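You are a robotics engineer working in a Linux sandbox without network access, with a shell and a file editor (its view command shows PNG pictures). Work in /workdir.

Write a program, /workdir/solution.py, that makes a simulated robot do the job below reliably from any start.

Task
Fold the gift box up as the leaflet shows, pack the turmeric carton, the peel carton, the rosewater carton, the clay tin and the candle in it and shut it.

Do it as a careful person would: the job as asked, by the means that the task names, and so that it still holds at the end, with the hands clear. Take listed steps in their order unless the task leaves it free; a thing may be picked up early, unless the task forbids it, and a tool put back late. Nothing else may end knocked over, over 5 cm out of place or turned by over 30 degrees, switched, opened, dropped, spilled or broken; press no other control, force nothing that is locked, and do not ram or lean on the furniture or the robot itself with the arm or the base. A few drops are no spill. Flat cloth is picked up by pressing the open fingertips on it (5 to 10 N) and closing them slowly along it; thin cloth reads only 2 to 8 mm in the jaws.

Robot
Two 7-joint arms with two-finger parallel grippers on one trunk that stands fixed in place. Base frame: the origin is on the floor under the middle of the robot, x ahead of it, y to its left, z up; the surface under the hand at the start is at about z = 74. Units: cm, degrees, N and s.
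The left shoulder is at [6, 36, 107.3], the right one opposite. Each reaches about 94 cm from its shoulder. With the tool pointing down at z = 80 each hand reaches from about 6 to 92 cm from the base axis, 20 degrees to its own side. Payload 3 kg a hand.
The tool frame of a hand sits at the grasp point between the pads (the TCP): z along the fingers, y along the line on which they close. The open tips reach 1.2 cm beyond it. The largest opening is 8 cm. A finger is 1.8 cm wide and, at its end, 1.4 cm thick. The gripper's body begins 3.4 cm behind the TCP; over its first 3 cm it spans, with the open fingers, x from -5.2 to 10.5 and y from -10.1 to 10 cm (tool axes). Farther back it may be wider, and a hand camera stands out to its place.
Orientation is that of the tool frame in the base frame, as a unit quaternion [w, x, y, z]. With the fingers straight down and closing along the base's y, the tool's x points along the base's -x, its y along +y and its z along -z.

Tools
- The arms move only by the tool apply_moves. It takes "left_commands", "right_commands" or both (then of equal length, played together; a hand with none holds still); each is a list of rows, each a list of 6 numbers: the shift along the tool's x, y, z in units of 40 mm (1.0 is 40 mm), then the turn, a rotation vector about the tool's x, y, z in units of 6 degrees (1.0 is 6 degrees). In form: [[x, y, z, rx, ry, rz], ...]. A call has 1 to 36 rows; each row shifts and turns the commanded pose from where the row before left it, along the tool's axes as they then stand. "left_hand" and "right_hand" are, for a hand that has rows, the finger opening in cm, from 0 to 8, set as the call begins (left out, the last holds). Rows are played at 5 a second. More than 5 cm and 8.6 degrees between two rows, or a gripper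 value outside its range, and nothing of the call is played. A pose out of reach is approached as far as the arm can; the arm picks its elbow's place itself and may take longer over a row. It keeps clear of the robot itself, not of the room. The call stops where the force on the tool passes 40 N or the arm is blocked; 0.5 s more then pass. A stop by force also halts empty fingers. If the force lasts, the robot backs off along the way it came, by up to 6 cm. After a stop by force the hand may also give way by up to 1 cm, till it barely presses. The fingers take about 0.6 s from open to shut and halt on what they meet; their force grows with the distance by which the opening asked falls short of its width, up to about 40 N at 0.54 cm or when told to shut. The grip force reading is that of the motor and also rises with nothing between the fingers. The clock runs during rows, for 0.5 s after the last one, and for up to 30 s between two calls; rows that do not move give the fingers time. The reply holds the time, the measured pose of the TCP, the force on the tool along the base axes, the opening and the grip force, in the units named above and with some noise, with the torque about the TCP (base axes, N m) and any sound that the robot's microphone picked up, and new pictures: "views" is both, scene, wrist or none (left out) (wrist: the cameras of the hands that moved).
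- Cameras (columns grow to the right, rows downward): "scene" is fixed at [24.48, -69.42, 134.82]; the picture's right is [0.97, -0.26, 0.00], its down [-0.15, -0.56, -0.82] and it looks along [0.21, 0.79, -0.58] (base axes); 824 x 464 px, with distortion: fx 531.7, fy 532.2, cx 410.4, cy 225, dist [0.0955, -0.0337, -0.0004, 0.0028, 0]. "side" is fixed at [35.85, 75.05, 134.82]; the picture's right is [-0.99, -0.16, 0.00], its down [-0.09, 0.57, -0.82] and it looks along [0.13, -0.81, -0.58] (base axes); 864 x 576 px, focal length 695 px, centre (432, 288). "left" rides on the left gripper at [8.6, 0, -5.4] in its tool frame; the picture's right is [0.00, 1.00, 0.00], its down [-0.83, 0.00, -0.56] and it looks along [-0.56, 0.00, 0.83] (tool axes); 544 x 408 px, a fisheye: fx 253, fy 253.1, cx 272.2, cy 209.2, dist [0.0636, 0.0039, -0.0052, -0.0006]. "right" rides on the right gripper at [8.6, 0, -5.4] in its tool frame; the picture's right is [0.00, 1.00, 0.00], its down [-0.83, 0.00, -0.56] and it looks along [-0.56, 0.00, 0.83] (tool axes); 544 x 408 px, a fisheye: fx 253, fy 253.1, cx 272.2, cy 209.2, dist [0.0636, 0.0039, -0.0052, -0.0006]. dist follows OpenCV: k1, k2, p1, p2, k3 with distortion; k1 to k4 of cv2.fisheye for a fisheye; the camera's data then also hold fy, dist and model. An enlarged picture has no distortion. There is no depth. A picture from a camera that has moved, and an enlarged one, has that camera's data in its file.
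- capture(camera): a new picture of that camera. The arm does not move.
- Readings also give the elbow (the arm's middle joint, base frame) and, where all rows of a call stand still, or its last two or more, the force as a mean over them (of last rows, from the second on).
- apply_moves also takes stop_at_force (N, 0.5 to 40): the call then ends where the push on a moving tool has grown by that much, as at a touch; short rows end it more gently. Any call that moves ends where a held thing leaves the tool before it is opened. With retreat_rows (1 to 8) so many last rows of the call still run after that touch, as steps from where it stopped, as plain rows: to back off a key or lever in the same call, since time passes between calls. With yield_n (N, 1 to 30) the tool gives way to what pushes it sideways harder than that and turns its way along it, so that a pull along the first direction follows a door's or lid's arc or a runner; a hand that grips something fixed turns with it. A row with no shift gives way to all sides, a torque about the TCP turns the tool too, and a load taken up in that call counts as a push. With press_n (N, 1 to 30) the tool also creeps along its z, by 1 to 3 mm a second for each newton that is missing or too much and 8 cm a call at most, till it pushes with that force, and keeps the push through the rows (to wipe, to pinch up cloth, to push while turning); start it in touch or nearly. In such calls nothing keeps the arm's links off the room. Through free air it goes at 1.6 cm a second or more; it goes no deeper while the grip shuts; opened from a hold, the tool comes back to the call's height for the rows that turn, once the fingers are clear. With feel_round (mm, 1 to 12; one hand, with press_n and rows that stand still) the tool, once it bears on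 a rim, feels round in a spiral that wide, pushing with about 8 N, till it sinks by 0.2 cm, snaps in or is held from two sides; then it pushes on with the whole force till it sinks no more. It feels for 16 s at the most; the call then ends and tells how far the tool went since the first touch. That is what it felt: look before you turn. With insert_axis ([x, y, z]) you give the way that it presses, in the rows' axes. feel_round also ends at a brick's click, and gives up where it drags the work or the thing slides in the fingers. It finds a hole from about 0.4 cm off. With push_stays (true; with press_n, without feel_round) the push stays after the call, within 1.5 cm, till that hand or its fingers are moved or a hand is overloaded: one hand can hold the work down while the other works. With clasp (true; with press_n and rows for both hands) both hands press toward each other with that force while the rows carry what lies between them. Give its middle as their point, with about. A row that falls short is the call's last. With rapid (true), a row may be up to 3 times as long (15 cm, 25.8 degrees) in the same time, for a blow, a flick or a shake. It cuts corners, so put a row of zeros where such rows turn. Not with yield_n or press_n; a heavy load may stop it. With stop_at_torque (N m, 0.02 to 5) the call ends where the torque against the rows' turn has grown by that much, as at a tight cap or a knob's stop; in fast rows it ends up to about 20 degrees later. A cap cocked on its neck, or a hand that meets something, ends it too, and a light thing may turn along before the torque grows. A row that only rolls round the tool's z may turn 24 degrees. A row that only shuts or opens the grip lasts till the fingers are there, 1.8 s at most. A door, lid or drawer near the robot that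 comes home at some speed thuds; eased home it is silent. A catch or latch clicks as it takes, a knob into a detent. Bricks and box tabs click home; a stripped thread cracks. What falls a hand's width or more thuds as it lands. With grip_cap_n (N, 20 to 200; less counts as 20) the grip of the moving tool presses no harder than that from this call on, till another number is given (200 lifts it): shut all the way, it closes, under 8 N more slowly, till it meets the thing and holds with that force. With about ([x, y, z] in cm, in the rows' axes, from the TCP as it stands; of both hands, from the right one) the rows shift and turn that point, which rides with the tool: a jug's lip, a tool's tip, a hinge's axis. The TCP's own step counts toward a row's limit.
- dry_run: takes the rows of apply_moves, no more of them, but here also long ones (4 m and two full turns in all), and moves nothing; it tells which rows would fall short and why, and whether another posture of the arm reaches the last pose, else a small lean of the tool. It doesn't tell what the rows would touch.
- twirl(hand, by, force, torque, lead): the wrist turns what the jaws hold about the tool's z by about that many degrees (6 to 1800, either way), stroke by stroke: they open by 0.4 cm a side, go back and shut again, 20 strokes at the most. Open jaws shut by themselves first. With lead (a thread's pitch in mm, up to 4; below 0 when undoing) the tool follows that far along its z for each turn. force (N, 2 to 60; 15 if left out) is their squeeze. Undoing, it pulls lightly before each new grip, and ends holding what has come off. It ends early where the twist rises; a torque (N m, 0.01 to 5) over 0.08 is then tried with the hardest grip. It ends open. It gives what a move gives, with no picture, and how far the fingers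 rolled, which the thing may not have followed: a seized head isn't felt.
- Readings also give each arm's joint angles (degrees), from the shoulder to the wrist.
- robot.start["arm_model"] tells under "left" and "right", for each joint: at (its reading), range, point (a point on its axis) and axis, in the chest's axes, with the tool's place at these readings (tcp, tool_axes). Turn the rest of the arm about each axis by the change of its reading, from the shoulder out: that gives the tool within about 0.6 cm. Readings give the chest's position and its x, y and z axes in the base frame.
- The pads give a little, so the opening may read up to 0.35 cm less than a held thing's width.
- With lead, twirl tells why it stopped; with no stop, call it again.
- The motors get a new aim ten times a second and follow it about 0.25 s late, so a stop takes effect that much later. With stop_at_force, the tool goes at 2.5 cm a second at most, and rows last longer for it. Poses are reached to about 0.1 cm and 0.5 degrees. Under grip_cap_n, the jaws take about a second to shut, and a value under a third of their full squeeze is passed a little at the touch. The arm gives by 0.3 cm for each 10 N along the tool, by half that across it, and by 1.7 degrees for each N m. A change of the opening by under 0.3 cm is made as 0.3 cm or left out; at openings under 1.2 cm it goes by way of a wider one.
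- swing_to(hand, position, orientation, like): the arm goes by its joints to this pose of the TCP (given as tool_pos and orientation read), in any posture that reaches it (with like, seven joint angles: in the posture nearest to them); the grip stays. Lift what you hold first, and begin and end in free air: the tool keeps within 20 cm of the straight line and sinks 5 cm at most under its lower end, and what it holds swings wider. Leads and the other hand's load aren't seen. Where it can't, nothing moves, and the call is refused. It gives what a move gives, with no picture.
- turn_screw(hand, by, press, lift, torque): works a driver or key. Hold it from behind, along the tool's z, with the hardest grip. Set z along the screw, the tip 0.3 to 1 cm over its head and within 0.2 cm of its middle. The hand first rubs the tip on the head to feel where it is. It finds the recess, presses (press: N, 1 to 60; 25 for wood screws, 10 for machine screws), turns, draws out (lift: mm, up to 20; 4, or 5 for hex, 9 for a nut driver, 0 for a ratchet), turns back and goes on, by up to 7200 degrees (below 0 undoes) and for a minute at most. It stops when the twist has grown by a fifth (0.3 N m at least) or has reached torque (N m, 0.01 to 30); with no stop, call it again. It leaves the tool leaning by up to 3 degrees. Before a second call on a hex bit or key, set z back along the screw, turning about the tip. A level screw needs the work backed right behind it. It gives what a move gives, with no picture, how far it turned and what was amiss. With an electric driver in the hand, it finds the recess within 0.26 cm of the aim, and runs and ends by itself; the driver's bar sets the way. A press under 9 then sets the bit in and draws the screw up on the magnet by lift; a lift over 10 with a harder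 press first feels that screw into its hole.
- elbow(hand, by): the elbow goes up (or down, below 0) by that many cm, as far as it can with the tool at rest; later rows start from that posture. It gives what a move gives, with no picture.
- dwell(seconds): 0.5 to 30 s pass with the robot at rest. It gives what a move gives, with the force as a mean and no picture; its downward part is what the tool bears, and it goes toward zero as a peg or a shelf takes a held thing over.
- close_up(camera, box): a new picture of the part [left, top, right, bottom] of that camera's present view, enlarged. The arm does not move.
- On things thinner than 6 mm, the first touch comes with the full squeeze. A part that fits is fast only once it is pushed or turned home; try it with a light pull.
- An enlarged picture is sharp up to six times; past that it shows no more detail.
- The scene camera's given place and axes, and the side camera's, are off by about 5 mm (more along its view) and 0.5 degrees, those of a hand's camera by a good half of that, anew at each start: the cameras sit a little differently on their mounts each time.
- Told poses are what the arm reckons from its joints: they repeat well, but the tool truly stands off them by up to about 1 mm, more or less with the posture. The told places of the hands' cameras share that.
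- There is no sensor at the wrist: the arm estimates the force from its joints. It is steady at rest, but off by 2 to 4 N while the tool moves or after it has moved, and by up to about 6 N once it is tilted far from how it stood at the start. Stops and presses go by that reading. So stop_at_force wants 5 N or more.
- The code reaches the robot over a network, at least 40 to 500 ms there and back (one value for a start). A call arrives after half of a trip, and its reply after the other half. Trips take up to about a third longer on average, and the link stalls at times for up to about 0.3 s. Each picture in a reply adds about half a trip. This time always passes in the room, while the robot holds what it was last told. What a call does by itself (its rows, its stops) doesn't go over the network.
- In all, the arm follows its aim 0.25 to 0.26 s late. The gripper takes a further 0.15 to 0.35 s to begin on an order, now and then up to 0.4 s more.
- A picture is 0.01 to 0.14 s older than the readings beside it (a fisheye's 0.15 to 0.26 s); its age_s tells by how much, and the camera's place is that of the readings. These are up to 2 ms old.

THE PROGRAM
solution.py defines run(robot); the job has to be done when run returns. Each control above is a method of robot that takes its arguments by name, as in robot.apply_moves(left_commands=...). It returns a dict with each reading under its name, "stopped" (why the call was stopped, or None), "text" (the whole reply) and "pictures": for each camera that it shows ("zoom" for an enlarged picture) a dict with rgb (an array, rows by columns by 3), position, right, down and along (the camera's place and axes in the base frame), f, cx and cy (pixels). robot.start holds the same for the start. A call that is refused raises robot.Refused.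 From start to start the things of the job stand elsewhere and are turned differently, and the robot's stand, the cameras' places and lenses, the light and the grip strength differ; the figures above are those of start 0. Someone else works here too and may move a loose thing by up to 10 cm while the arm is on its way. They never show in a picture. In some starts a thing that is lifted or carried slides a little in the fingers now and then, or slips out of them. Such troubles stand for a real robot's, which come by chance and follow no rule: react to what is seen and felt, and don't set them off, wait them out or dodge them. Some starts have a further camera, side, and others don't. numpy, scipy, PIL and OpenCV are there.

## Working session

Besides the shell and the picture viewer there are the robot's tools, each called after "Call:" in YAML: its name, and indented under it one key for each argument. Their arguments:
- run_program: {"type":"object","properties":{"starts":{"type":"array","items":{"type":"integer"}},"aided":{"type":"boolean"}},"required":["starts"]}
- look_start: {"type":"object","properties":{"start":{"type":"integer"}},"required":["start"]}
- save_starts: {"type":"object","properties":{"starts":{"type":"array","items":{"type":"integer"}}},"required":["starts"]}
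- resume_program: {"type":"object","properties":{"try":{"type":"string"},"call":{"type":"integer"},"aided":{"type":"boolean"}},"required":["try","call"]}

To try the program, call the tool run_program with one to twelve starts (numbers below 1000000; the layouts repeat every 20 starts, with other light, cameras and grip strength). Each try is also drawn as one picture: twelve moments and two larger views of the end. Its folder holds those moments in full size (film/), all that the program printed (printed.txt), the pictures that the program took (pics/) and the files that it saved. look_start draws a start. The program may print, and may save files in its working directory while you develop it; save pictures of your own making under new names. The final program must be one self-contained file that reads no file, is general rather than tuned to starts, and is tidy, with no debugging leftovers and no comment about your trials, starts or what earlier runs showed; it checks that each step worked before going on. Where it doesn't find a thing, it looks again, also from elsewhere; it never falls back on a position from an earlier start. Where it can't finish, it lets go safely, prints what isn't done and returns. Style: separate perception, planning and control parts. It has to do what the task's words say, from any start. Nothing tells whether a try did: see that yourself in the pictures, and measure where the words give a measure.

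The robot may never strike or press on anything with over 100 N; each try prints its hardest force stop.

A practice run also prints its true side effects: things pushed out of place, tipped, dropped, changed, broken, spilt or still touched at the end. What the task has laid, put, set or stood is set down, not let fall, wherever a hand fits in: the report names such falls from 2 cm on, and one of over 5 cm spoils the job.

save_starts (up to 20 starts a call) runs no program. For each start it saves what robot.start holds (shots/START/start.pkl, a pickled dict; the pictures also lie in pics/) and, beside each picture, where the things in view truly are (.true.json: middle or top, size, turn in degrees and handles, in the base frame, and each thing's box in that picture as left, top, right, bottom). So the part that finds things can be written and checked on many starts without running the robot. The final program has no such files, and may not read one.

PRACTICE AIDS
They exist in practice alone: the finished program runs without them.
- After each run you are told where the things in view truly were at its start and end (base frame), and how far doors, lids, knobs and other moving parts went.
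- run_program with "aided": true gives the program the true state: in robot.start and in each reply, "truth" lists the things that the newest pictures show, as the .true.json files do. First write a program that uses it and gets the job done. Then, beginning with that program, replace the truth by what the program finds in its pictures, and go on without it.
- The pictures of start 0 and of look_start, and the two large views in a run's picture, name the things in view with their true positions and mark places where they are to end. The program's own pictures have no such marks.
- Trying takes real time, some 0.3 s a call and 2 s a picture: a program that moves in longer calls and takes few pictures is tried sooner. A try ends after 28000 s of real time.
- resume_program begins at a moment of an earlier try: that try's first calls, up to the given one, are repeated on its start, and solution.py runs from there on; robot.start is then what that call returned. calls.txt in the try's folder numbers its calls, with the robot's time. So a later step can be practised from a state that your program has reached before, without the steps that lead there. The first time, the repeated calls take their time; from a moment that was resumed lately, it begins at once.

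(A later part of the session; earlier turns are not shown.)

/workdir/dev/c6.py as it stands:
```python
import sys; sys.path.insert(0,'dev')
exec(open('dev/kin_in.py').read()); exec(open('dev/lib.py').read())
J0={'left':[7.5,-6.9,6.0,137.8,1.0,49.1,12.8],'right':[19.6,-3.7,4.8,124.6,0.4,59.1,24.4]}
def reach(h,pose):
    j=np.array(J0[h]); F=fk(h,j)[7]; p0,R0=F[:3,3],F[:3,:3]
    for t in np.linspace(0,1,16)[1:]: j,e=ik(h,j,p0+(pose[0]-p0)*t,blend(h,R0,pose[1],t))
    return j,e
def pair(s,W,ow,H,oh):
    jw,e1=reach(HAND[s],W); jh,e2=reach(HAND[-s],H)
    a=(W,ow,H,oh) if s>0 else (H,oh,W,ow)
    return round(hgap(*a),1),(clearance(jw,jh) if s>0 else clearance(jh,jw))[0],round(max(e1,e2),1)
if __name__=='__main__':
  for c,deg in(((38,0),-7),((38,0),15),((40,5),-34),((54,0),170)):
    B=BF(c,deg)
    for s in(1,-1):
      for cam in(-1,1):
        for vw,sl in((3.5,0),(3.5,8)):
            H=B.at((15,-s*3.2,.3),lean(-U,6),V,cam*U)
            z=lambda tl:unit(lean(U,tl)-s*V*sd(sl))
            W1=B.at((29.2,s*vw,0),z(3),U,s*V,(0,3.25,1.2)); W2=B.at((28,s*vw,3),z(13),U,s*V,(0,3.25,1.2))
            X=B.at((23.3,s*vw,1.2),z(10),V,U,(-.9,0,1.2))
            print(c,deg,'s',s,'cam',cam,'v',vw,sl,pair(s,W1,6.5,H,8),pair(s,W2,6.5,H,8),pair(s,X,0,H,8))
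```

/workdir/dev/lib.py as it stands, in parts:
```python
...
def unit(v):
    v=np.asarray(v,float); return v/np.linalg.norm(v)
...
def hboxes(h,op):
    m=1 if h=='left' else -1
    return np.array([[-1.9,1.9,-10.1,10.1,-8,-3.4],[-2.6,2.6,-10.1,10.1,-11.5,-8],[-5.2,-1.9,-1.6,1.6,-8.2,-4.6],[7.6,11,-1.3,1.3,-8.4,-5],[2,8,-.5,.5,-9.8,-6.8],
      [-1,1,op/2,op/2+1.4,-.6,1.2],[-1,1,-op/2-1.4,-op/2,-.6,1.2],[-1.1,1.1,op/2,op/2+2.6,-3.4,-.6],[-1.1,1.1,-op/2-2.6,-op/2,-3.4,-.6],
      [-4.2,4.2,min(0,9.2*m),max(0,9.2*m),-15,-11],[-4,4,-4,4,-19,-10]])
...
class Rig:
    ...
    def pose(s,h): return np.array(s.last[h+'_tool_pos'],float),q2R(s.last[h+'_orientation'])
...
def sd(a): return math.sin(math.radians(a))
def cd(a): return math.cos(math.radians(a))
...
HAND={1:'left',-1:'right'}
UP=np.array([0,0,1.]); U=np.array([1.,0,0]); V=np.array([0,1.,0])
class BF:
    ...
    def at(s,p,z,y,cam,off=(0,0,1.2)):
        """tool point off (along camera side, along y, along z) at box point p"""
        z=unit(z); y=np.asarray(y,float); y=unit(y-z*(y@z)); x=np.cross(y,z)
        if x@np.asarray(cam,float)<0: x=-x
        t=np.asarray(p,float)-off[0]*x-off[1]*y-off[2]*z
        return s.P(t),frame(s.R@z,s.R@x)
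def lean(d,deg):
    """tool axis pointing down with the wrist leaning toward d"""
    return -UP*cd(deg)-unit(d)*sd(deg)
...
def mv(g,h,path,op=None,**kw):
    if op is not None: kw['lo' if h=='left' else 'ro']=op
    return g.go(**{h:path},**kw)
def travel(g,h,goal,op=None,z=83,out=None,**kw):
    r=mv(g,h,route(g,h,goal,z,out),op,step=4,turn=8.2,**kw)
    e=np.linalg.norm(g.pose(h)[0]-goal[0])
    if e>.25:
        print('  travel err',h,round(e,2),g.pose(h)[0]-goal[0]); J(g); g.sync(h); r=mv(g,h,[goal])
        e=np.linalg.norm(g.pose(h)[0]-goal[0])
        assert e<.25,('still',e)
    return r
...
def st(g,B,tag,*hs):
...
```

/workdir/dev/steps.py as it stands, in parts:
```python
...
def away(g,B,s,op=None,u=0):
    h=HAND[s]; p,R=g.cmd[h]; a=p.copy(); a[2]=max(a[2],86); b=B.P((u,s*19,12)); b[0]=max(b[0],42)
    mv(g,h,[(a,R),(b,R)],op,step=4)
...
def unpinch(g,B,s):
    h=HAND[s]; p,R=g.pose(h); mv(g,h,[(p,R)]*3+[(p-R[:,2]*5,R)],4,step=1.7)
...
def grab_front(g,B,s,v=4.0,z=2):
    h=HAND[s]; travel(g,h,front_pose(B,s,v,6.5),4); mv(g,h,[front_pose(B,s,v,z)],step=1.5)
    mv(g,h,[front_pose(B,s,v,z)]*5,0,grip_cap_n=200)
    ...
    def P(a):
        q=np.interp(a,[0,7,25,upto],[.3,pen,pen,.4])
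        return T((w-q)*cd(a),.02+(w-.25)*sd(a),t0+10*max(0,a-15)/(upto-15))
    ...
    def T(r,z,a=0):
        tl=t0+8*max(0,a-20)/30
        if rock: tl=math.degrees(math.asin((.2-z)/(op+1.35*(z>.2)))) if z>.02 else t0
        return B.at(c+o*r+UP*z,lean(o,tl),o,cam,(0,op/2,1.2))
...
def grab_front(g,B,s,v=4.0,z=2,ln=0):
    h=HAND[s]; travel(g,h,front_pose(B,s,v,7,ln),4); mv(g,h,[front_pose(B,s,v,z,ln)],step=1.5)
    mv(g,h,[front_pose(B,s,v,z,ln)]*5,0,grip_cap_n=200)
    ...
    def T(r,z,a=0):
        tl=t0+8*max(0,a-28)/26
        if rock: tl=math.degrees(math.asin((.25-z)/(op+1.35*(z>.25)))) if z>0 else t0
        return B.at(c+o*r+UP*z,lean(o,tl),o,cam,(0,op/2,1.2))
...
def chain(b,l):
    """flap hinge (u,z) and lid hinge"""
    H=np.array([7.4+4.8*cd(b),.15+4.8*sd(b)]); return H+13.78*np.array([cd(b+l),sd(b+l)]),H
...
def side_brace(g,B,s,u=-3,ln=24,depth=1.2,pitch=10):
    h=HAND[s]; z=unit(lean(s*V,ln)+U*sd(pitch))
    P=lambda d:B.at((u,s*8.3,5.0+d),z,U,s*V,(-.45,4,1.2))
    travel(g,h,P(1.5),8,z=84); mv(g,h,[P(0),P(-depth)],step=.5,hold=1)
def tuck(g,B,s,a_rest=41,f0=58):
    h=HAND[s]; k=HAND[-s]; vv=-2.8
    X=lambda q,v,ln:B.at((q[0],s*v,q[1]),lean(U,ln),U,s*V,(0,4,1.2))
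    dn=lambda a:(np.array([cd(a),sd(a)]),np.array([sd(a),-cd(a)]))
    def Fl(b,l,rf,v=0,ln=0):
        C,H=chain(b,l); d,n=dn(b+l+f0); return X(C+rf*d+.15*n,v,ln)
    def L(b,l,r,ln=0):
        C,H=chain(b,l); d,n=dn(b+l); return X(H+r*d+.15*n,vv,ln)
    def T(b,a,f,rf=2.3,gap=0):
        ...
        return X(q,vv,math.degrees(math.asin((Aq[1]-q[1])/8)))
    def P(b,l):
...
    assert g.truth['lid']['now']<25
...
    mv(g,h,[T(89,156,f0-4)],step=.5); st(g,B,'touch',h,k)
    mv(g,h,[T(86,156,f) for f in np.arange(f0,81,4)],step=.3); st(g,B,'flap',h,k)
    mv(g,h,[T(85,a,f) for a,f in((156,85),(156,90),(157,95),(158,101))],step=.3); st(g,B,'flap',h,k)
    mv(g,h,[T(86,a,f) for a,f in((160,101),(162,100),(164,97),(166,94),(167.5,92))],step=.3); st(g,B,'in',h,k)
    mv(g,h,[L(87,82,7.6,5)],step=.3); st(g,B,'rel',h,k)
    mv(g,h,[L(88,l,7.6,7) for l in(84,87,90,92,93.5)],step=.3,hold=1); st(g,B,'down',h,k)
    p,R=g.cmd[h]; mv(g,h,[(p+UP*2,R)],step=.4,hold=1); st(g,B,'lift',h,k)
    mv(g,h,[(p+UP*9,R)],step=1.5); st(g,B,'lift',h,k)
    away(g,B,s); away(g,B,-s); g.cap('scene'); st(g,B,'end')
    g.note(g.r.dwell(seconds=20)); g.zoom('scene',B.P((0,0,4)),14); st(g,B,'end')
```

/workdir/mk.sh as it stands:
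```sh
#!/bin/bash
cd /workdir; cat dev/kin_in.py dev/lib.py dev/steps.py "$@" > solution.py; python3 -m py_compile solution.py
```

```bash
cd /workdir && python3 - <<'E'
s=open('dev/steps.py').read()
a=s.index("    p,R=Fl(a_rest-10,10,1,0,5)"); b=s.index("    mv(g,h,[T(89,154,f0-4)]")
s=s[:a]+'''    def P(b,l):
        a=b+l; ln=np.interp(a,[95,125,150],[22,10,0]); C,H=chain(b,l); d,n=dn(a)
        if a<90-ln: return X(C+.15*n-1.3*np.array([sd(ln),cd(ln)]),vv,ln)
        return L(b,l,np.interp(a,[68,100,125],[12.48,11.5,9.5]),ln)
    p,R=P(a_rest-2,2); travel(g,h,(p+B.R@U*2.5,R),8,z=97); st(g,B,'behind',h)
    mv(g,h,[P(a_rest-2,2)]+[P(b,10) for b in np.arange(a_rest-4,88,4)]+[P(90,12)],step=1.5); st(g,B,'up',h,k)
    assert g.truth['lid']['now']<25
    mv(g,h,[P(90,l) for l in np.arange(16,41,4)],step=1.5); st(g,B,'40',h,k)
    mv(g,h,[P(90,l) for l in np.arange(44,65,4)],step=1.5); st(g,B,'64',h,k)
'''+s[b:]
s=s.replace("def tuck(g,B,s,a_rest=44,f0=58)","def tuck(g,B,s,a_rest=41,f0=58)")
s=s.replace("T(89,154,f0-4)","T(89,156,f0-4)").replace("T(86,154,f) for f","T(86,156,f) for f").replace("((154,85),(155,90),(156,95),(158,101))","((156,85),(156,90),(157,95),(158,101))")
open('dev/steps.py','w').write(s)
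E
grep -n "" runs/049_start3/calls.txt | sed -n 217,224p
cat > dev/e39.py <<'E'
def run(robot):
    g=Rig(robot); B=BF((46.6,-1.2),-6.8)
    s=1
    if g.last["time_s"]<1: away(g,B,-1,u=15); away(g,B,1,u=15); grab_front(g,B,-s,v=1,ln=18); unpinch(g,B,-s); g.truth['lid']={'now':0}
    side_brace(g,B,-s,depth=1.05); st(g,B,'brace',HAND[-s])
    tuck(g,B,s)
E
./mk.sh dev/e39.py && python3 dev/mock.py | tail -30
```

```text
217:217 637.3 s apply_moves
218:218 637.4 s capture
219:219 639.1 s apply_moves
220:220 641.1 s apply_moves
221:221 644.2 s apply_moves
222:222 648.1 s apply_moves
223:223 650.7 s apply_moves
224:224 652.6 s apply_moves
17 rel;   MOCK unreachable left 17.5 [ 49.  99.   1.   6.   1. 154. -53.]
  MOCK unreachable left 17.4 [ 49.  99.   1.   6.   0. 154. -53.]
  MOCK unreachable left 17.3 [ 49.  99.   1.   6.   0. 154. -53.]
  MOCK unreachable left 17.3 [ 49.  99.   1.   6.   0. 154. -53.]
  MOCK unreachable left 17.2 [ 49.  99.   1.   6.   0. 154. -53.]
  MOCK unreachable left 17.1 [ 49.  99.   1.   6.   0. 154. -53.]
  MOCK unreachable left 17.1 [ 49.  99.   1.   6.   0. 154. -53.]
  MOCK unreachable left 17.0 [ 49.  99.   1.   6.   0. 154. -53.]
  LINK (-2.8, 'L5.5', 'L6.2') 18
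18 down;   MOCK unreachable left 17.1 [ 49.  99.   1.   6.   0. 154. -53.]
  MOCK unreachable left 17.3 [ 49.  99.   1.   6.   0. 154. -53.]
  MOCK unreachable left 17.4 [ 49.  99.   1.   6.   1. 154. -53.]
  MOCK unreachable left 17.7 [ 49.  99.   1.   6.   0. 155. -53.]
  MOCK unreachable left 17.9 [ 49.  99.   1.   6.   0. 155. -53.]
  MOCK unreachable left 17.9 [ 49.  99.   1.   6.   0. 155. -53.]
  LINK (-2.7, 'L5.5', 'L6.2') 19
19 lift;   MOCK unreachable left 19.2 [ 50.  99.   1.   6.  -2. 157. -56.]
  MOCK unreachable left 19.8 [ 48.  99.   3.   6.   0. 157. -50.]
  MOCK unreachable left 21.0 [ 49.  99.   2.   6.  -1. 158. -53.]
  MOCK unreachable left 22.1 [ 49.  99.   2.   6.  -0. 158. -52.]
  MOCK unreachable left 23.3 [ 50.  99.   3.   6.  -2. 160. -54.]
  LINK (-3.3, 'L5.5', 'L6.2') 20
20 lift;   MOCK unreachable left 23.0 [ 47.  99.   3.   6.   2. 160. -48.]
  MOCK unreachable left 21.8 [ 46.  99.   2.   6.  -2. 162. -59.]
  MOCK unreachable left 20.5 [ 43.  99.  -1.   6.  -2. 163. -61.]
  MOCK unreachable left 19.6 [ 37.  99.   4.   6.   0. 164. -58.]
  MOCK unreachable left 18.1 [ 30.  99.   3.   6.   9. 166. -58.]
  MOCK unreachable left 18.1 [ 28.  99.   2.   6.   1. 166. -66.]
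  MOCK unreachable left 18.5 [ 29.  99.  -2.   6.  -8. 166. -81.]
23 end; 24 end; done
```

```bash
cd /workdir && cat > dev/e39.py <<'E'
def run(robot):
    g=Rig(robot); B=BF((46.6,-1.2),-6.8)
    s=1
    if g.last["time_s"]<1: away(g,B,-1,u=15); away(g,B,1,u=15); grab_front(g,B,-s,v=1,ln=18); unpinch(g,B,-s); g.truth['lid']={'now':0}
    grab_front(g,B,-s,v=1,ln=18); p,R=g.cmd['right']; d=np.array([-3.5,3,0]); mv(g,'right',[(p+d,R)],step=1); B=BF(B.o+d,B.deg); unpinch(g,B,-s)
    side_brace(g,B,-s,depth=1.05); st(g,B,'brace',HAND[-s])
    tuck(g,B,s)
E
sed -i 's/travel(g,h,(p+B.R@U\*2.5,R),8,z=97); st/travel(g,h,(p+B.R@U*1.5,R),8,z=95); st/' dev/steps.py
./mk.sh dev/e39.py && python3 dev/mock.py | tail -12
```

```text
13 brace; 14 behind; 15 up; 16 40; 17 64; 18 touch; 19 flap; 20 flap; 21 in; 22 rel; 23 down; 24 lift; 25 lift; 28 end; 29 end; done
```

Call:
resume_program:
  try: "049_start3"
  call: 218
  aided: true

```text
start 3: the program ran to its end; ended at 701 s after 24 calls; force stops 0; side effects: none; picture: runs/050_start3/film.png
truly, at the start (base frame, cm): gift box middle [45.1, -0.8, 74.1], turned -96.0 degrees; turmeric carton middle [51.7, 15.2, 74.9], turned -16.0 degrees; gift box inside top [45.3, -0.8, 74.3], turned -96.0 degrees; peel carton middle [40.9, 24.1, 74.9], turned 159.0 degrees; rosewater carton middle [50.3, 22.2, 74.9], turned 11.0 degrees; clay tin middle [43.6, -24.2, 74.8], turned 99.0 degrees; candle middle [56.2, -21.9, 74.8], turned -135.0 degrees; gift box left side middle [46.2, 9.8, 74.1], turned to -0.0 degrees (shut 90.0, open 0.0); gift box left front ear middle [36.3, 10.7, 74.1], turned to -0.0 degrees (shut 90.0, open 0.0); gift box left back ear middle [55.9, 8.8, 74.1], turned to 0.0 degrees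 (shut 90.0, open 0.0); gift box right back ear middle [53.8, -12.2, 74.1], turned to 0.0 degrees (shut 90.0, open 0.0); gift box right side middle [44.1, -11.3, 74.1], turned to -0.0 degrees (shut 90.0, open 0.0); gift box right lid wing middle [63.5, -12.2, 74.1], turned to 0.0 degrees (shut 90.0, open 0.0); gift box right front ear middle [34.2, -10.3, 74.1], turned to -0.0 degrees (shut 90.0, open 0.0); gift box left lid wing middle [65.4, 6.8, 74.1], turned to 0.0 degrees (shut 90.0, open 0.0); gift box front wall middle [35.4, 0.2, 74.1], turned to -0.0 degrees (shut 90.0, open 0.0)
truly, at the end (base frame, cm): gift box middle [43.6, 2.0, 74.2], turned -99.0 degrees; turmeric carton middle [51.7, 15.2, 74.9], turned -16.0 degrees; peel carton middle [40.9, 24.1, 74.9], turned 159.0 degrees; rosewater carton middle [50.3, 22.2, 74.9], turned 11.0 degrees; clay tin middle [43.6, -24.2, 74.8], turned 99.0 degrees; candle middle [56.2, -21.9, 74.8], turned -135.0 degrees; gift box right lid wing middle [50.1, -6.8, 84.7], turned to 91.4 degrees (shut 90.0, open 0.0); gift box left side middle [44.9, 10.0, 76.6], turned to 90.1 degrees (shut 90.0, open 0.0); gift box left lid wing middle [52.5, 8.3, 84.7], turned to 93.1 degrees (shut 90.0, open 0.0); gift box right side middle [42.4, -6.1, 76.6], turned to 89.7 degrees (shut 90.0, open 0.0); gift box right back ear middle [49.8, -4.5, 76.6], turned to 88.4 degrees (shut 90.0, open 0.0); gift box left back ear middle [51.6, 6.3, 76.5], turned to 87.4 degrees (shut 90.0, open 0.0); gift box lid middle [53.1, 0.5, 84.6], turned to 48.6 degrees (shut 90.0, open 0.0); gift box wall top middle [36.6, 3.1, 79.0], turned to 81.9 degrees (shut 90.0, open 0.0); gift box lid flap middle [52.0, 0.7, 93.4], turned to -0.2 degrees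 (shut 90.0, open 0.0); gift box inner wall middle [37.0, 3.0, 76.7], turned to 97.2 degrees (shut 90.0, open 0.0)
truly, parts that move: gift box left side turns from 90 (shut) to 0 (open) degrees: -0 at the start, -0 to 90.1 on the way, 90.1 at the end; gift box left front ear turns from 90 (shut) to 0 (open) degrees: -0 at the start, -0 to -0 on the way, -0 at the end; gift box left back ear turns from 90 (shut) to 0 (open) degrees: 0 at the start, 0 to 87.4 on the way, 87.4 at the end; gift box right back ear turns from 90 (shut) to 0 (open) degrees: 0 at the start, 0 to 89.4 on the way, 88.4 at the end; gift box right side turns from 90 (shut) to 0 (open) degrees: -0 at the start, -0 to 90.4 on the way, 89.7 at the end; gift box right lid wing turns from 90 (shut) to 0 (open) degrees: 0 at the start, 0 to 94.2 on the way, 91.4 at the end; gift box right front ear turns from 90 (shut) to 0 (open) degrees: -0 at the start, -0 to 90 on the way, 89.6 at the end; gift box left lid wing turns from 90 (shut) to 0 (open) degrees: 0 at the start, 0 to 95.2 on the way, 93.1 at the end
0.1 -0.9 30.7) o7.99 | fw=90 iw=97 lbe=87 llw=95 ls=90 rbe=88 rfe=90 rs=90 wt=82 | box(0.0 0.0 0.2) y1 t0 
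[8 653s] behind: L t(18.89 -2.75 12.43) e(-0.05 0.05 0.05)0 F(-0.8 0.0 1.2) o7.99 | lf=56 rlw=94 bw~37 | box(0.0 0.0 0.2) y1 t0 
[9 656s] up: L t(1.41 -2.72 17.43) e(-0.00 0.08 0.04)0 F(-1.3 -0.7 1.3) o7.99 R t(-6.88 -8.29 3.97) e(0.03 0.13 0.82)2 F(1.4 -1.2 29.2) o7.99 | lid=11 lf=53 bw~89 | box(-0.0 0.1 0.2) y1 t0 
[10 659s] 40: L t(-2.55 -2.80 12.92) e(-0.00 0.01 0.04)0 F(-0.2 0.1 1.1) o7.99 R t(-6.87 -8.29 3.97) e(0.04 0.13 0.82)2 F(1.3 -1.0 29.7) o7.99 | lid=39 bw~91 | box(-0.0 0.1 0.2) y1 t0 
[11 660s] 64: L t(-4.89 -2.77 9.46) e(0.17 0.03 0.21)1 F(4.4 0.5 3.8) o7.99 R t(-6.89 -8.36 3.94) e(0.01 0.05 0.78)3 F(-0.1 -5.8 25.7) o7.99 | lid=62 lf=5 bw~89 | box(-0.0 0.1 0.1) y1 t0 
[12 662s] touch: L t(-3.23 -2.82 9.02) e(-0.01 -0.02 0.19)1 F(-1.1 -0.8 3.7) o7.97 R t(-6.88 -8.35 3.95) e(0.01 0.07 0.80)2 F(0.3 -3.7 28.1) o7.99 | lid=71 lf=-15 bw~84 | box(-0.0 0.1 0.1) y1 t0 
[13 664s] flap: L t(-2.58 -2.82 8.67) e(-0.21 -0.02 0.37)1 F(-6.2 2.9 10.9) o7.99 R t(-6.86 -8.36 3.91) e(0.02 0.06 0.75)3 F(0.2 -4.6 25.3) o7.99 | llw=94 lid=76 lf=-39 rlw=93 bw~85 | box(0.1 0.1 0.1) y1 t0 
[14 666s] flap: L t(-1.76 -2.80 7.63) e(-0.20 0.00 0.07)0 F(-5.0 1.4 3.6) o7.99 R t(-6.66 -8.35 3.95) e(0.23 0.07 0.80)2 F(4.9 -2.6 29.7) o7.99 | lid=78 lf=-56 bw~81 | box(0.4 0.0 0.1) y-1 t0 
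[15 668s] in: L t(-2.33 -2.81 6.21) e(-0.04 -0.00 0.14)1 F(-2.9 2.3 1.3) o7.99 R t(-6.70 -8.38 3.93) e(0.20 0.04 0.78)2 F(3.9 -3.9 27.8) o7.99 | lid=85 lf=-50 rbe=89 rlw=92 bw~82 | box(0.4 0.0 0.2) y-1 t0 
[16 670s] rel: L t(-3.66 -2.76 7.02) e(0.09 0.04 0.14)1 F(1.3 0.7 3.1) o7.99 R t(-6.71 -8.36 3.93) e(0.20 0.06 0.78)2 F(4.5 -3.2 27.3) o7.99 | llw=93 lid=77 lf=-29 bw~86 | box(0.4 0.0 0.1) y-1 t0 
[17 672s] down: L t(-3.88 -2.75 5.64) e(0.10 0.06 0.25)1 F(0.9 2.2 7.5) o7.99 R t(-6.71 -8.36 3.93) e(0.20 0.06 0.78)2 F(4.7 -2.8 26.8) o7.99 | lid=89 lf=-61 bw~86 | box(0.4 0.0 0.1) y-1 t0 
[18 674s] lift: L t(-4.01 -2.72 7.47) e(-0.02 0.08 0.08)1 F(0.3 -0.3 0.7) o7.99 R t(-6.72 -8.36 3.93) e(0.19 0.06 0.78)2 F(4.5 -2.5 26.5) o7.99 | lid=78 lf=-24 bw~83 | box(0.4 0.0 0.1) y-1 t0 
[19 676s] lift: L t(-4.05 -2.76 14.47) e(-0.05 0.05 0.08)0 F(-0.1 -1.0 -0.3) o7.99 R t(-6.77 -8.36 3.84) e(0.14 0.06 0.69)2 F(3.7 -0.2 21.7) o7.99 | lid=59 lf=-12 bw~70 | box(0.5 0.3 0.2) y-2 t0 
[22 680s] end: | lid=49 rbe=88 bw~45 | box(0.5 0.3 0.2) y-2 t0 
[23 700s] end: | lid=49 bw~45 | box(0.5 0.3 0.2) y-2 t0
```

```bash
cd /workdir && cat > dev/c7.py <<'E'
import sys; sys.path.insert(0,'dev')
exec(open('dev/c6.py').read().split("if __name__")[0]); exec(open('dev/steps.py').read())
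def lidpts(b,l,f,w=94):
    C,H=chain(b,l); a=b+l; P=[]
    for t in np.linspace(0,1,9):
        q=C+3.92*t*np.array([cd(a+f),sd(a+f)])
        for k in np.linspace(-1,1,15): P.append((q[0],k*(7.3-1.15*t),q[1]))
    for r in np.linspace(.6,13,14):
        for dep in np.linspace(0,min(4.1,r-.6+.1),5):
            q=H+r*np.array([cd(a),sd(a)])+dep*np.array([-sd(a),cd(a)])
            for k in(-1,1): P.append((q[0],k*(7.85+dep*cd(w)),q[1]))
    return np.array(P)
def gap(B,pose,h,op,P):
    Q=(B.o+P@B.R.T-pose[0])@pose[1]; Bx=hboxes(h,op)
    d=np.maximum(np.maximum(Bx[None,:,::2]-Q[:,None],Q[:,None]-Bx[None,:,1::2]),0); return np.sqrt((d*d).sum(-1)).min(0)
if __name__=='__main__':
  B=BF((43,2),-7); s=-1
  for u,ln,pitch in((-3,24,10),(-4.2,24,18),(-4.2,28,18),(-4.5,26,15),(-3.5,28,22),(-5,24,12)):
    z=unit(lean(s*V,ln)+U*sd(pitch)); pose=B.at((u,s*8.3,5.0),z,U,s*V,(-.45,4,1.2))
    P=np.vstack([lidpts(90,l,f) for l in range(20,68,2) for f in(48,60)])
    j,e=reach('right',pose)
    print(u,ln,pitch,gap(B,pose,'right',8,P).round(1),j.round(),round(e,2))
E
python3 dev/c7.py
```

```text
-3 24 10 [ 1.   2.4  0.  10.4  6.5  4.3  0.3  4.   0.8  3.2  3.3] [  58.   19.   -5.  142.  142.    8. -169.] 0.0
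-4.2 24 18 [ 1.1  2.8  0.2 10.5  7.1  5.6  0.3  5.3  0.8  4.   3.8] [ 13.  33.  39. 161.  27. -33. -63.] 5.63
-4.2 28 18 [ 1.4  3.5  0.4 10.6  7.4  5.5  0.4  5.4  0.9  4.8  4.5] [  78.   20.  -25.  145.  164.   16. -186.] 0.09
-4.5 26 15 [ 1.3  3.1  0.5 10.6  7.4  5.6  0.4  5.4  0.9  4.3  4.2] [  75.   19.  -21.  144.  158.   13. -180.] 0.01
-3.5 28 22 [ 1.3  3.5  0.1 10.4  7.   5.3  0.3  5.   0.9  4.8  4.3] [ 21.  34.  29. 163.  18. -33. -53.] 9.58
-5 24 12 [ 1.1  2.7  0.6 10.7  7.4  5.9  0.4  5.7  0.8  3.7  3.9] [  70.   19.  -15.  143.  151.    9. -174.] 0.0
```

```bash
cd /workdir && cat > dev/c8.py <<'E'
exec(open('dev/c7.py').read().split("if __name__=='__main__':\n  B=")[0])
B=BF((45,-2),18); s=-1
for u,ln,pitch,yaw in((-4,28,14,0),(-4,26,12,6),(-4,26,10,9),(-4.5,28,12,5),(-3.5,28,10,10),(-4,30,10,8)):
    z=unit(lean(s*V,ln)+U*sd(pitch)); pose=B.at((u,s*8.3,5.0),z,U*cd(yaw)-s*V*sd(yaw),s*V,(-.45,4.2,1.2))
    P=np.vstack([lidpts(90,l,f) for l in range(20,68,2) for f in(48,60)]+[lidpts(88,l,90) for l in range(68,96,2)])
    j,e=reach('right',pose)
    print(u,ln,pitch,yaw,gap(B,pose,'right',8,P).round(1),j.round(),round(e,2))
E
python3 dev/c8.py
```

```text
-4 28 14 0 [ 1.3  3.3  0.3 10.5  7.3  5.3  0.   5.2  0.7  4.5  4.4] [  26.   16.    8.  148.  107.   21. -175.] 0.0
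-4 26 12 6 [ 1.1  2.5  0.5 10.6  7.3  5.6  0.   5.6  0.6  3.7  4.1] [  24.   16.   11.  148.  101.   18. -176.] 0.0
-4 26 10 9 [ 0.8  2.2  0.7 10.6  7.4  5.8  0.   5.8  0.5  3.4  4.1] [  22.   16.   12.  148.   95.   19. -173.] 0.0
-4.5 28 12 5 [ 1.3  2.9  0.9 10.7  7.7  6.   0.   5.9  0.7  4.2  4.5] [  25.   16.    8.  149.  102.   21. -176.] 0.0
-3.5 28 10 10 [ 1.   2.5  0.7 10.6  7.3  5.3  0.   5.5  0.6  3.7  4.3] [  21.   17.   11.  148.   94.   21. -174.] 0.0
-4 30 10 8 [ 1.3  3.   1.  10.7  7.6  5.7  0.   5.7  0.7  4.3  4.7] [  23.   16.    9.  149.   95.   24. -174.] 0.0
```

```bash
cd /workdir && cat >> dev/steps.py <<'E'
def side_brace(g,B,s,u=-4.5,ln=28,depth=1.2,pitch=12,yaw=5):
    h=HAND[s]; z=unit(lean(s*V,ln)+U*sd(pitch))
    P=lambda d:B.at((u,s*8.3,5.0+d),z,U*cd(yaw)-s*V*sd(yaw),s*V,(-.5,4,1.2))
    travel(g,h,P(1.5),8,z=84); mv(g,h,[P(0),P(-depth)],step=.5,hold=1)
def carry(g,B,h,c,deg):
    N=BF(c,deg); p,R=g.cmd[h]; Q=N.R@B.R.T
    mv(g,h,[(p+UP*.4,R),(N.o+Q@(p-B.o)+UP*.4,Q@R),(N.o+Q@(p-B.o),Q@R)],step=1,turn=4); return N
E
cat > dev/e39.py <<'E'
def run(robot):
    g=Rig(robot); B=BF((46.6,-1.2),-6.8)
    s=1
    if g.last["time_s"]<1: away(g,B,-1,u=15); away(g,B,1,u=15); grab_front(g,B,-s,v=1,ln=18); unpinch(g,B,-s); g.truth['lid']={'now':0}
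    grab_front(g,B,-s,v=1,ln=18); B=carry(g,B,'right',(45,-3),18); unpinch(g,B,-s)
    side_brace(g,B,-s,depth=1.05); st(g,B,'brace',HAND[-s])
    tuck(g,B,s)
E
./mk.sh dev/e39.py && python3 dev/mock.py | tail -12
```

```text
13 brace; 14 behind; 15 up; 16 40; 17 64; 18 touch; 19 flap; 20 flap; 21 in; 22 rel; 23 down; 24 lift; 25 lift; 28 end; 29 end; done
```

Call:
resume_program:
  try: "050_start3"
  call: 218
  aided: true

```text
start 3: the program ran to its end; ended at 702 s after 24 calls; force stops 0; side effects: none; picture: runs/051_start3/film.png
truly, at the start (base frame, cm): gift box middle [45.1, -0.8, 74.1], turned -96.0 degrees; turmeric carton middle [51.7, 15.2, 74.9], turned -16.0 degrees; gift box inside top [45.3, -0.8, 74.3], turned -96.0 degrees; peel carton middle [40.9, 24.1, 74.9], turned 159.0 degrees; rosewater carton middle [50.3, 22.2, 74.9], turned 11.0 degrees; clay tin middle [43.6, -24.2, 74.8], turned 99.0 degrees; candle middle [56.2, -21.9, 74.8], turned -135.0 degrees; gift box left side middle [46.2, 9.8, 74.1], turned to -0.0 degrees (shut 90.0, open 0.0); gift box left front ear middle [36.3, 10.7, 74.1], turned to -0.0 degrees (shut 90.0, open 0.0); gift box left back ear middle [55.9, 8.8, 74.1], turned to 0.0 degrees (shut 90.0, open 0.0); gift box right back ear middle [53.8, -12.2, 74.1], turned to 0.0 degrees (shut 90.0, open 0.0); gift box right side middle [44.1, -11.3, 74.1], turned to -0.0 degrees (shut 90.0, open 0.0); gift box right lid wing middle [63.5, -12.2, 74.1], turned to 0.0 degrees (shut 90.0, open 0.0); gift box right front ear middle [34.2, -10.3, 74.1], turned to -0.0 degrees (shut 90.0, open 0.0); gift box left lid wing middle [65.4, 6.8, 74.1], turned to 0.0 degrees (shut 90.0, open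 0.0); gift box front wall middle [35.4, 0.2, 74.1], turned to -0.0 degrees (shut 90.0, open 0.0)
truly, at the end (base frame, cm): gift box middle [45.1, -3.0, 74.2], turned -72.0 degrees; turmeric carton middle [51.7, 15.2, 74.9], turned -16.0 degrees; peel carton middle [40.9, 24.1, 74.9], turned 159.0 degrees; rosewater carton middle [50.3, 22.2, 74.9], turned 11.0 degrees; clay tin middle [43.6, -24.2, 74.8], turned 99.0 degrees; candle middle [56.2, -21.9, 74.8], turned -135.0 degrees; gift box left side middle [42.6, 4.8, 76.6], turned to 90.1 degrees (shut 90.0, open 0.0); gift box left lid wing middle [43.2, 4.4, 76.8], turned to 94.2 degrees (shut 90.0, open 0.0); gift box right side middle [47.6, -10.7, 76.6], turned to 90.6 degrees (shut 90.0, open 0.0); gift box right lid wing middle [47.9, -10.0, 76.8], turned to 93.3 degrees (shut 90.0, open 0.0); gift box left back ear middle [50.1, 4.4, 76.5], turned to 89.4 degrees (shut 90.0, open 0.0); gift box right back ear middle [53.5, -5.9, 76.5], turned to 89.5 degrees (shut 90.0, open 0.0); gift box lid middle [45.8, -2.7, 78.7], turned to 94.8 degrees (shut 90.0, open 0.0); gift box back wall middle [52.2, -0.6, 76.6], turned to 87.5 degrees (shut 90.0, open 0.0); gift box wall top middle [38.3, -5.2, 79.0], turned to 81.9 degrees (shut 90.0, open 0.0); gift box lid flap middle [39.1, -4.9, 76.4], turned to 84.9 degrees (shut 90.0, open 0.0)
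truly, parts that move: gift box left side turns from 90 (shut) to 0 (open) degrees: -0 at the start, -0 to 90.1 on the way, 90.1 at the end; gift box left front ear turns from 90 (shut) to 0 (open) degrees: -0 at the start, -0 to -0 on the way, -0 at the end; gift box left back ear turns from 90 (shut) to 0 (open) degrees: 0 at the start, 0 to 89.4 on the way, 89.4 at the end; gift box right back ear turns from 90 (shut) to 0 (open) degrees: 0 at the start, 0 to 89.5 on the way, 89.5 at the end; gift box right side turns from 90 (shut) to 0 (open) degrees: -0 at the start, -0 to 90.6 on the way, 90.6 at the end; gift box right lid wing turns from 90 (shut) to 0 (open) degrees: 0 at the start, 0 to 94.1 on the way, 93.3 at the end; gift box right front ear turns from 90 (shut) to 0 (open) degrees: -0 at the start, -0 to 89.6 on the way, 89.6 at the end; gift box left lid wing turns from 90 (shut) to 0 (open) degrees: 0 at the start, 0 to 95.2 on the way, 94.2 at the end
.04 0.82)2 F(-3.5 -1.1 22.8) o7.99 | fw=90 iw=97 lbe=87 llw=95 rbe=88 rfe=90 rs=90 wt=82 bw~37 | box(0.1 -0.0 0.2) y0 t0 
[8 653s] behind: L t(18.96 -2.82 12.46) e(0.03 -0.02 0.07)0 F(-0.2 -0.9 0.6) o7.99 | lf=56 rlw=94 bw~37 | box(0.1 -0.0 0.2) y0 t0 
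[9 657s] up: L t(1.39 -2.72 17.44) e(-0.03 0.08 0.05)0 F(-0.5 1.1 -0.9) o7.99 R t(-8.25 -8.66 3.69) e(0.08 -0.03 0.82)2 F(-0.1 -1.4 21.7) o7.99 | lid=12 lf=52 bw~89 | box(0.1 -0.0 0.2) y0 t0 
[10 659s] 40: L t(-2.55 -2.75 12.94) e(-0.00 0.05 0.06)0 F(0.2 0.3 0.7) o7.99 R t(-8.26 -8.67 3.69) e(0.08 -0.04 0.82)2 F(-0.1 -1.6 21.6) o7.99 | lid=39 bw~89 | box(0.1 -0.0 0.2) y0 t0 
[11 661s] 64: L t(-5.09 -2.76 9.32) e(-0.02 0.04 0.07)0 F(1.0 0.7 1.2) o7.99 R t(-8.25 -8.66 3.69) e(0.08 -0.03 0.82)2 F(-0.2 -0.8 20.8) o7.99 | lid=63 bw~89 | box(0.1 -0.0 0.2) y0 t0 
[12 663s] touch: L t(-3.28 -2.79 8.96) e(-0.05 0.01 0.13)0 F(-1.9 1.2 1.0) o7.99 R t(-8.25 -8.67 3.68) e(0.09 -0.03 0.81)2 F(-1.2 -1.6 21.1) o7.99 | lid=66 lf=56 bw~89 | box(0.1 -0.0 0.2) y0 t0 
[13 665s] flap: L t(-2.36 -2.76 8.38) e(-0.01 0.04 0.08)0 F(-2.2 0.5 0.4) o7.99 R t(-8.25 -8.67 3.68) e(0.09 -0.03 0.81)2 F(-0.6 -1.4 20.6) o7.99 | lid=72 lf=73 bw~84 | box(0.1 -0.0 0.1) y0 t0 
[14 667s] flap: L t(-1.61 -2.79 7.68) e(-0.05 0.01 0.12)0 F(-3.2 3.0 2.6) o7.99 R t(-8.24 -8.68 3.68) e(0.10 -0.05 0.81)2 F(0.2 -1.4 20.5) o7.99 | lid=73 lf=98 bw~84 | box(0.1 -0.0 0.2) y0 t0 
[15 669s] in: L t(-2.27 -2.78 6.19) e(0.03 0.03 0.12)0 F(-0.2 0.9 0.7) o7.99 R t(-8.24 -8.67 3.68) e(0.10 -0.04 0.81)2 F(0.1 -1.5 20.8) o7.99 | llw=94 lid=80 lf=92 rlw=93 bw~84 | box(0.1 -0.0 0.2) y0 t0 
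[16 671s] rel: L t(-3.70 -2.76 7.07) e(0.06 0.05 0.19)0 F(1.8 0.9 1.1) o7.99 R t(-8.23 -8.68 3.68) e(0.11 -0.05 0.81)2 F(-0.1 -1.3 20.8) o7.99 | lid=79 lf=96 bw~88 | box(0.1 -0.0 0.2) y0 t0 
[17 673s] down: L t(-3.93 -2.79 5.52) e(0.07 0.01 0.13)0 F(0.6 0.4 1.2) o7.99 R t(-8.23 -8.68 3.68) e(0.11 -0.05 0.81)2 F(0.3 -1.4 20.5) o7.99 | lid=94 lf=86 bw~87 | box(0.1 -0.0 0.2) y0 t0 
[18 675s] lift: L t(-3.96 -2.78 7.51) e(0.04 0.02 0.12)0 F(-1.7 -0.2 -0.1) o7.99 R t(-8.23 -8.68 3.68) e(0.11 -0.05 0.81)2 F(0.5 -1.5 20.4) o7.99 | lid=95 lf=85 bw~87 | box(0.1 -0.0 0.2) y0 t0 
[19 677s] lift: L t(-3.94 -2.76 14.48) e(0.06 0.04 0.09)0 F(0.9 -0.1 -0.9) o7.99 R t(-8.23 -8.68 3.68) e(0.11 -0.05 0.81)2 F(0.7 -1.4 19.8) o7.99 | lid=95 rbe=89 bw~87 | box(0.1 -0.0 0.2) y0 t0 
[22 681s] end: | bw=88 lbe=89 ls=90 lid=95 | box(0.1 -0.0 0.2) y0 t0 
[23 702s] end: | bw=88 lid=95 | box(0.1 -0.0 0.2) y0 t0
```

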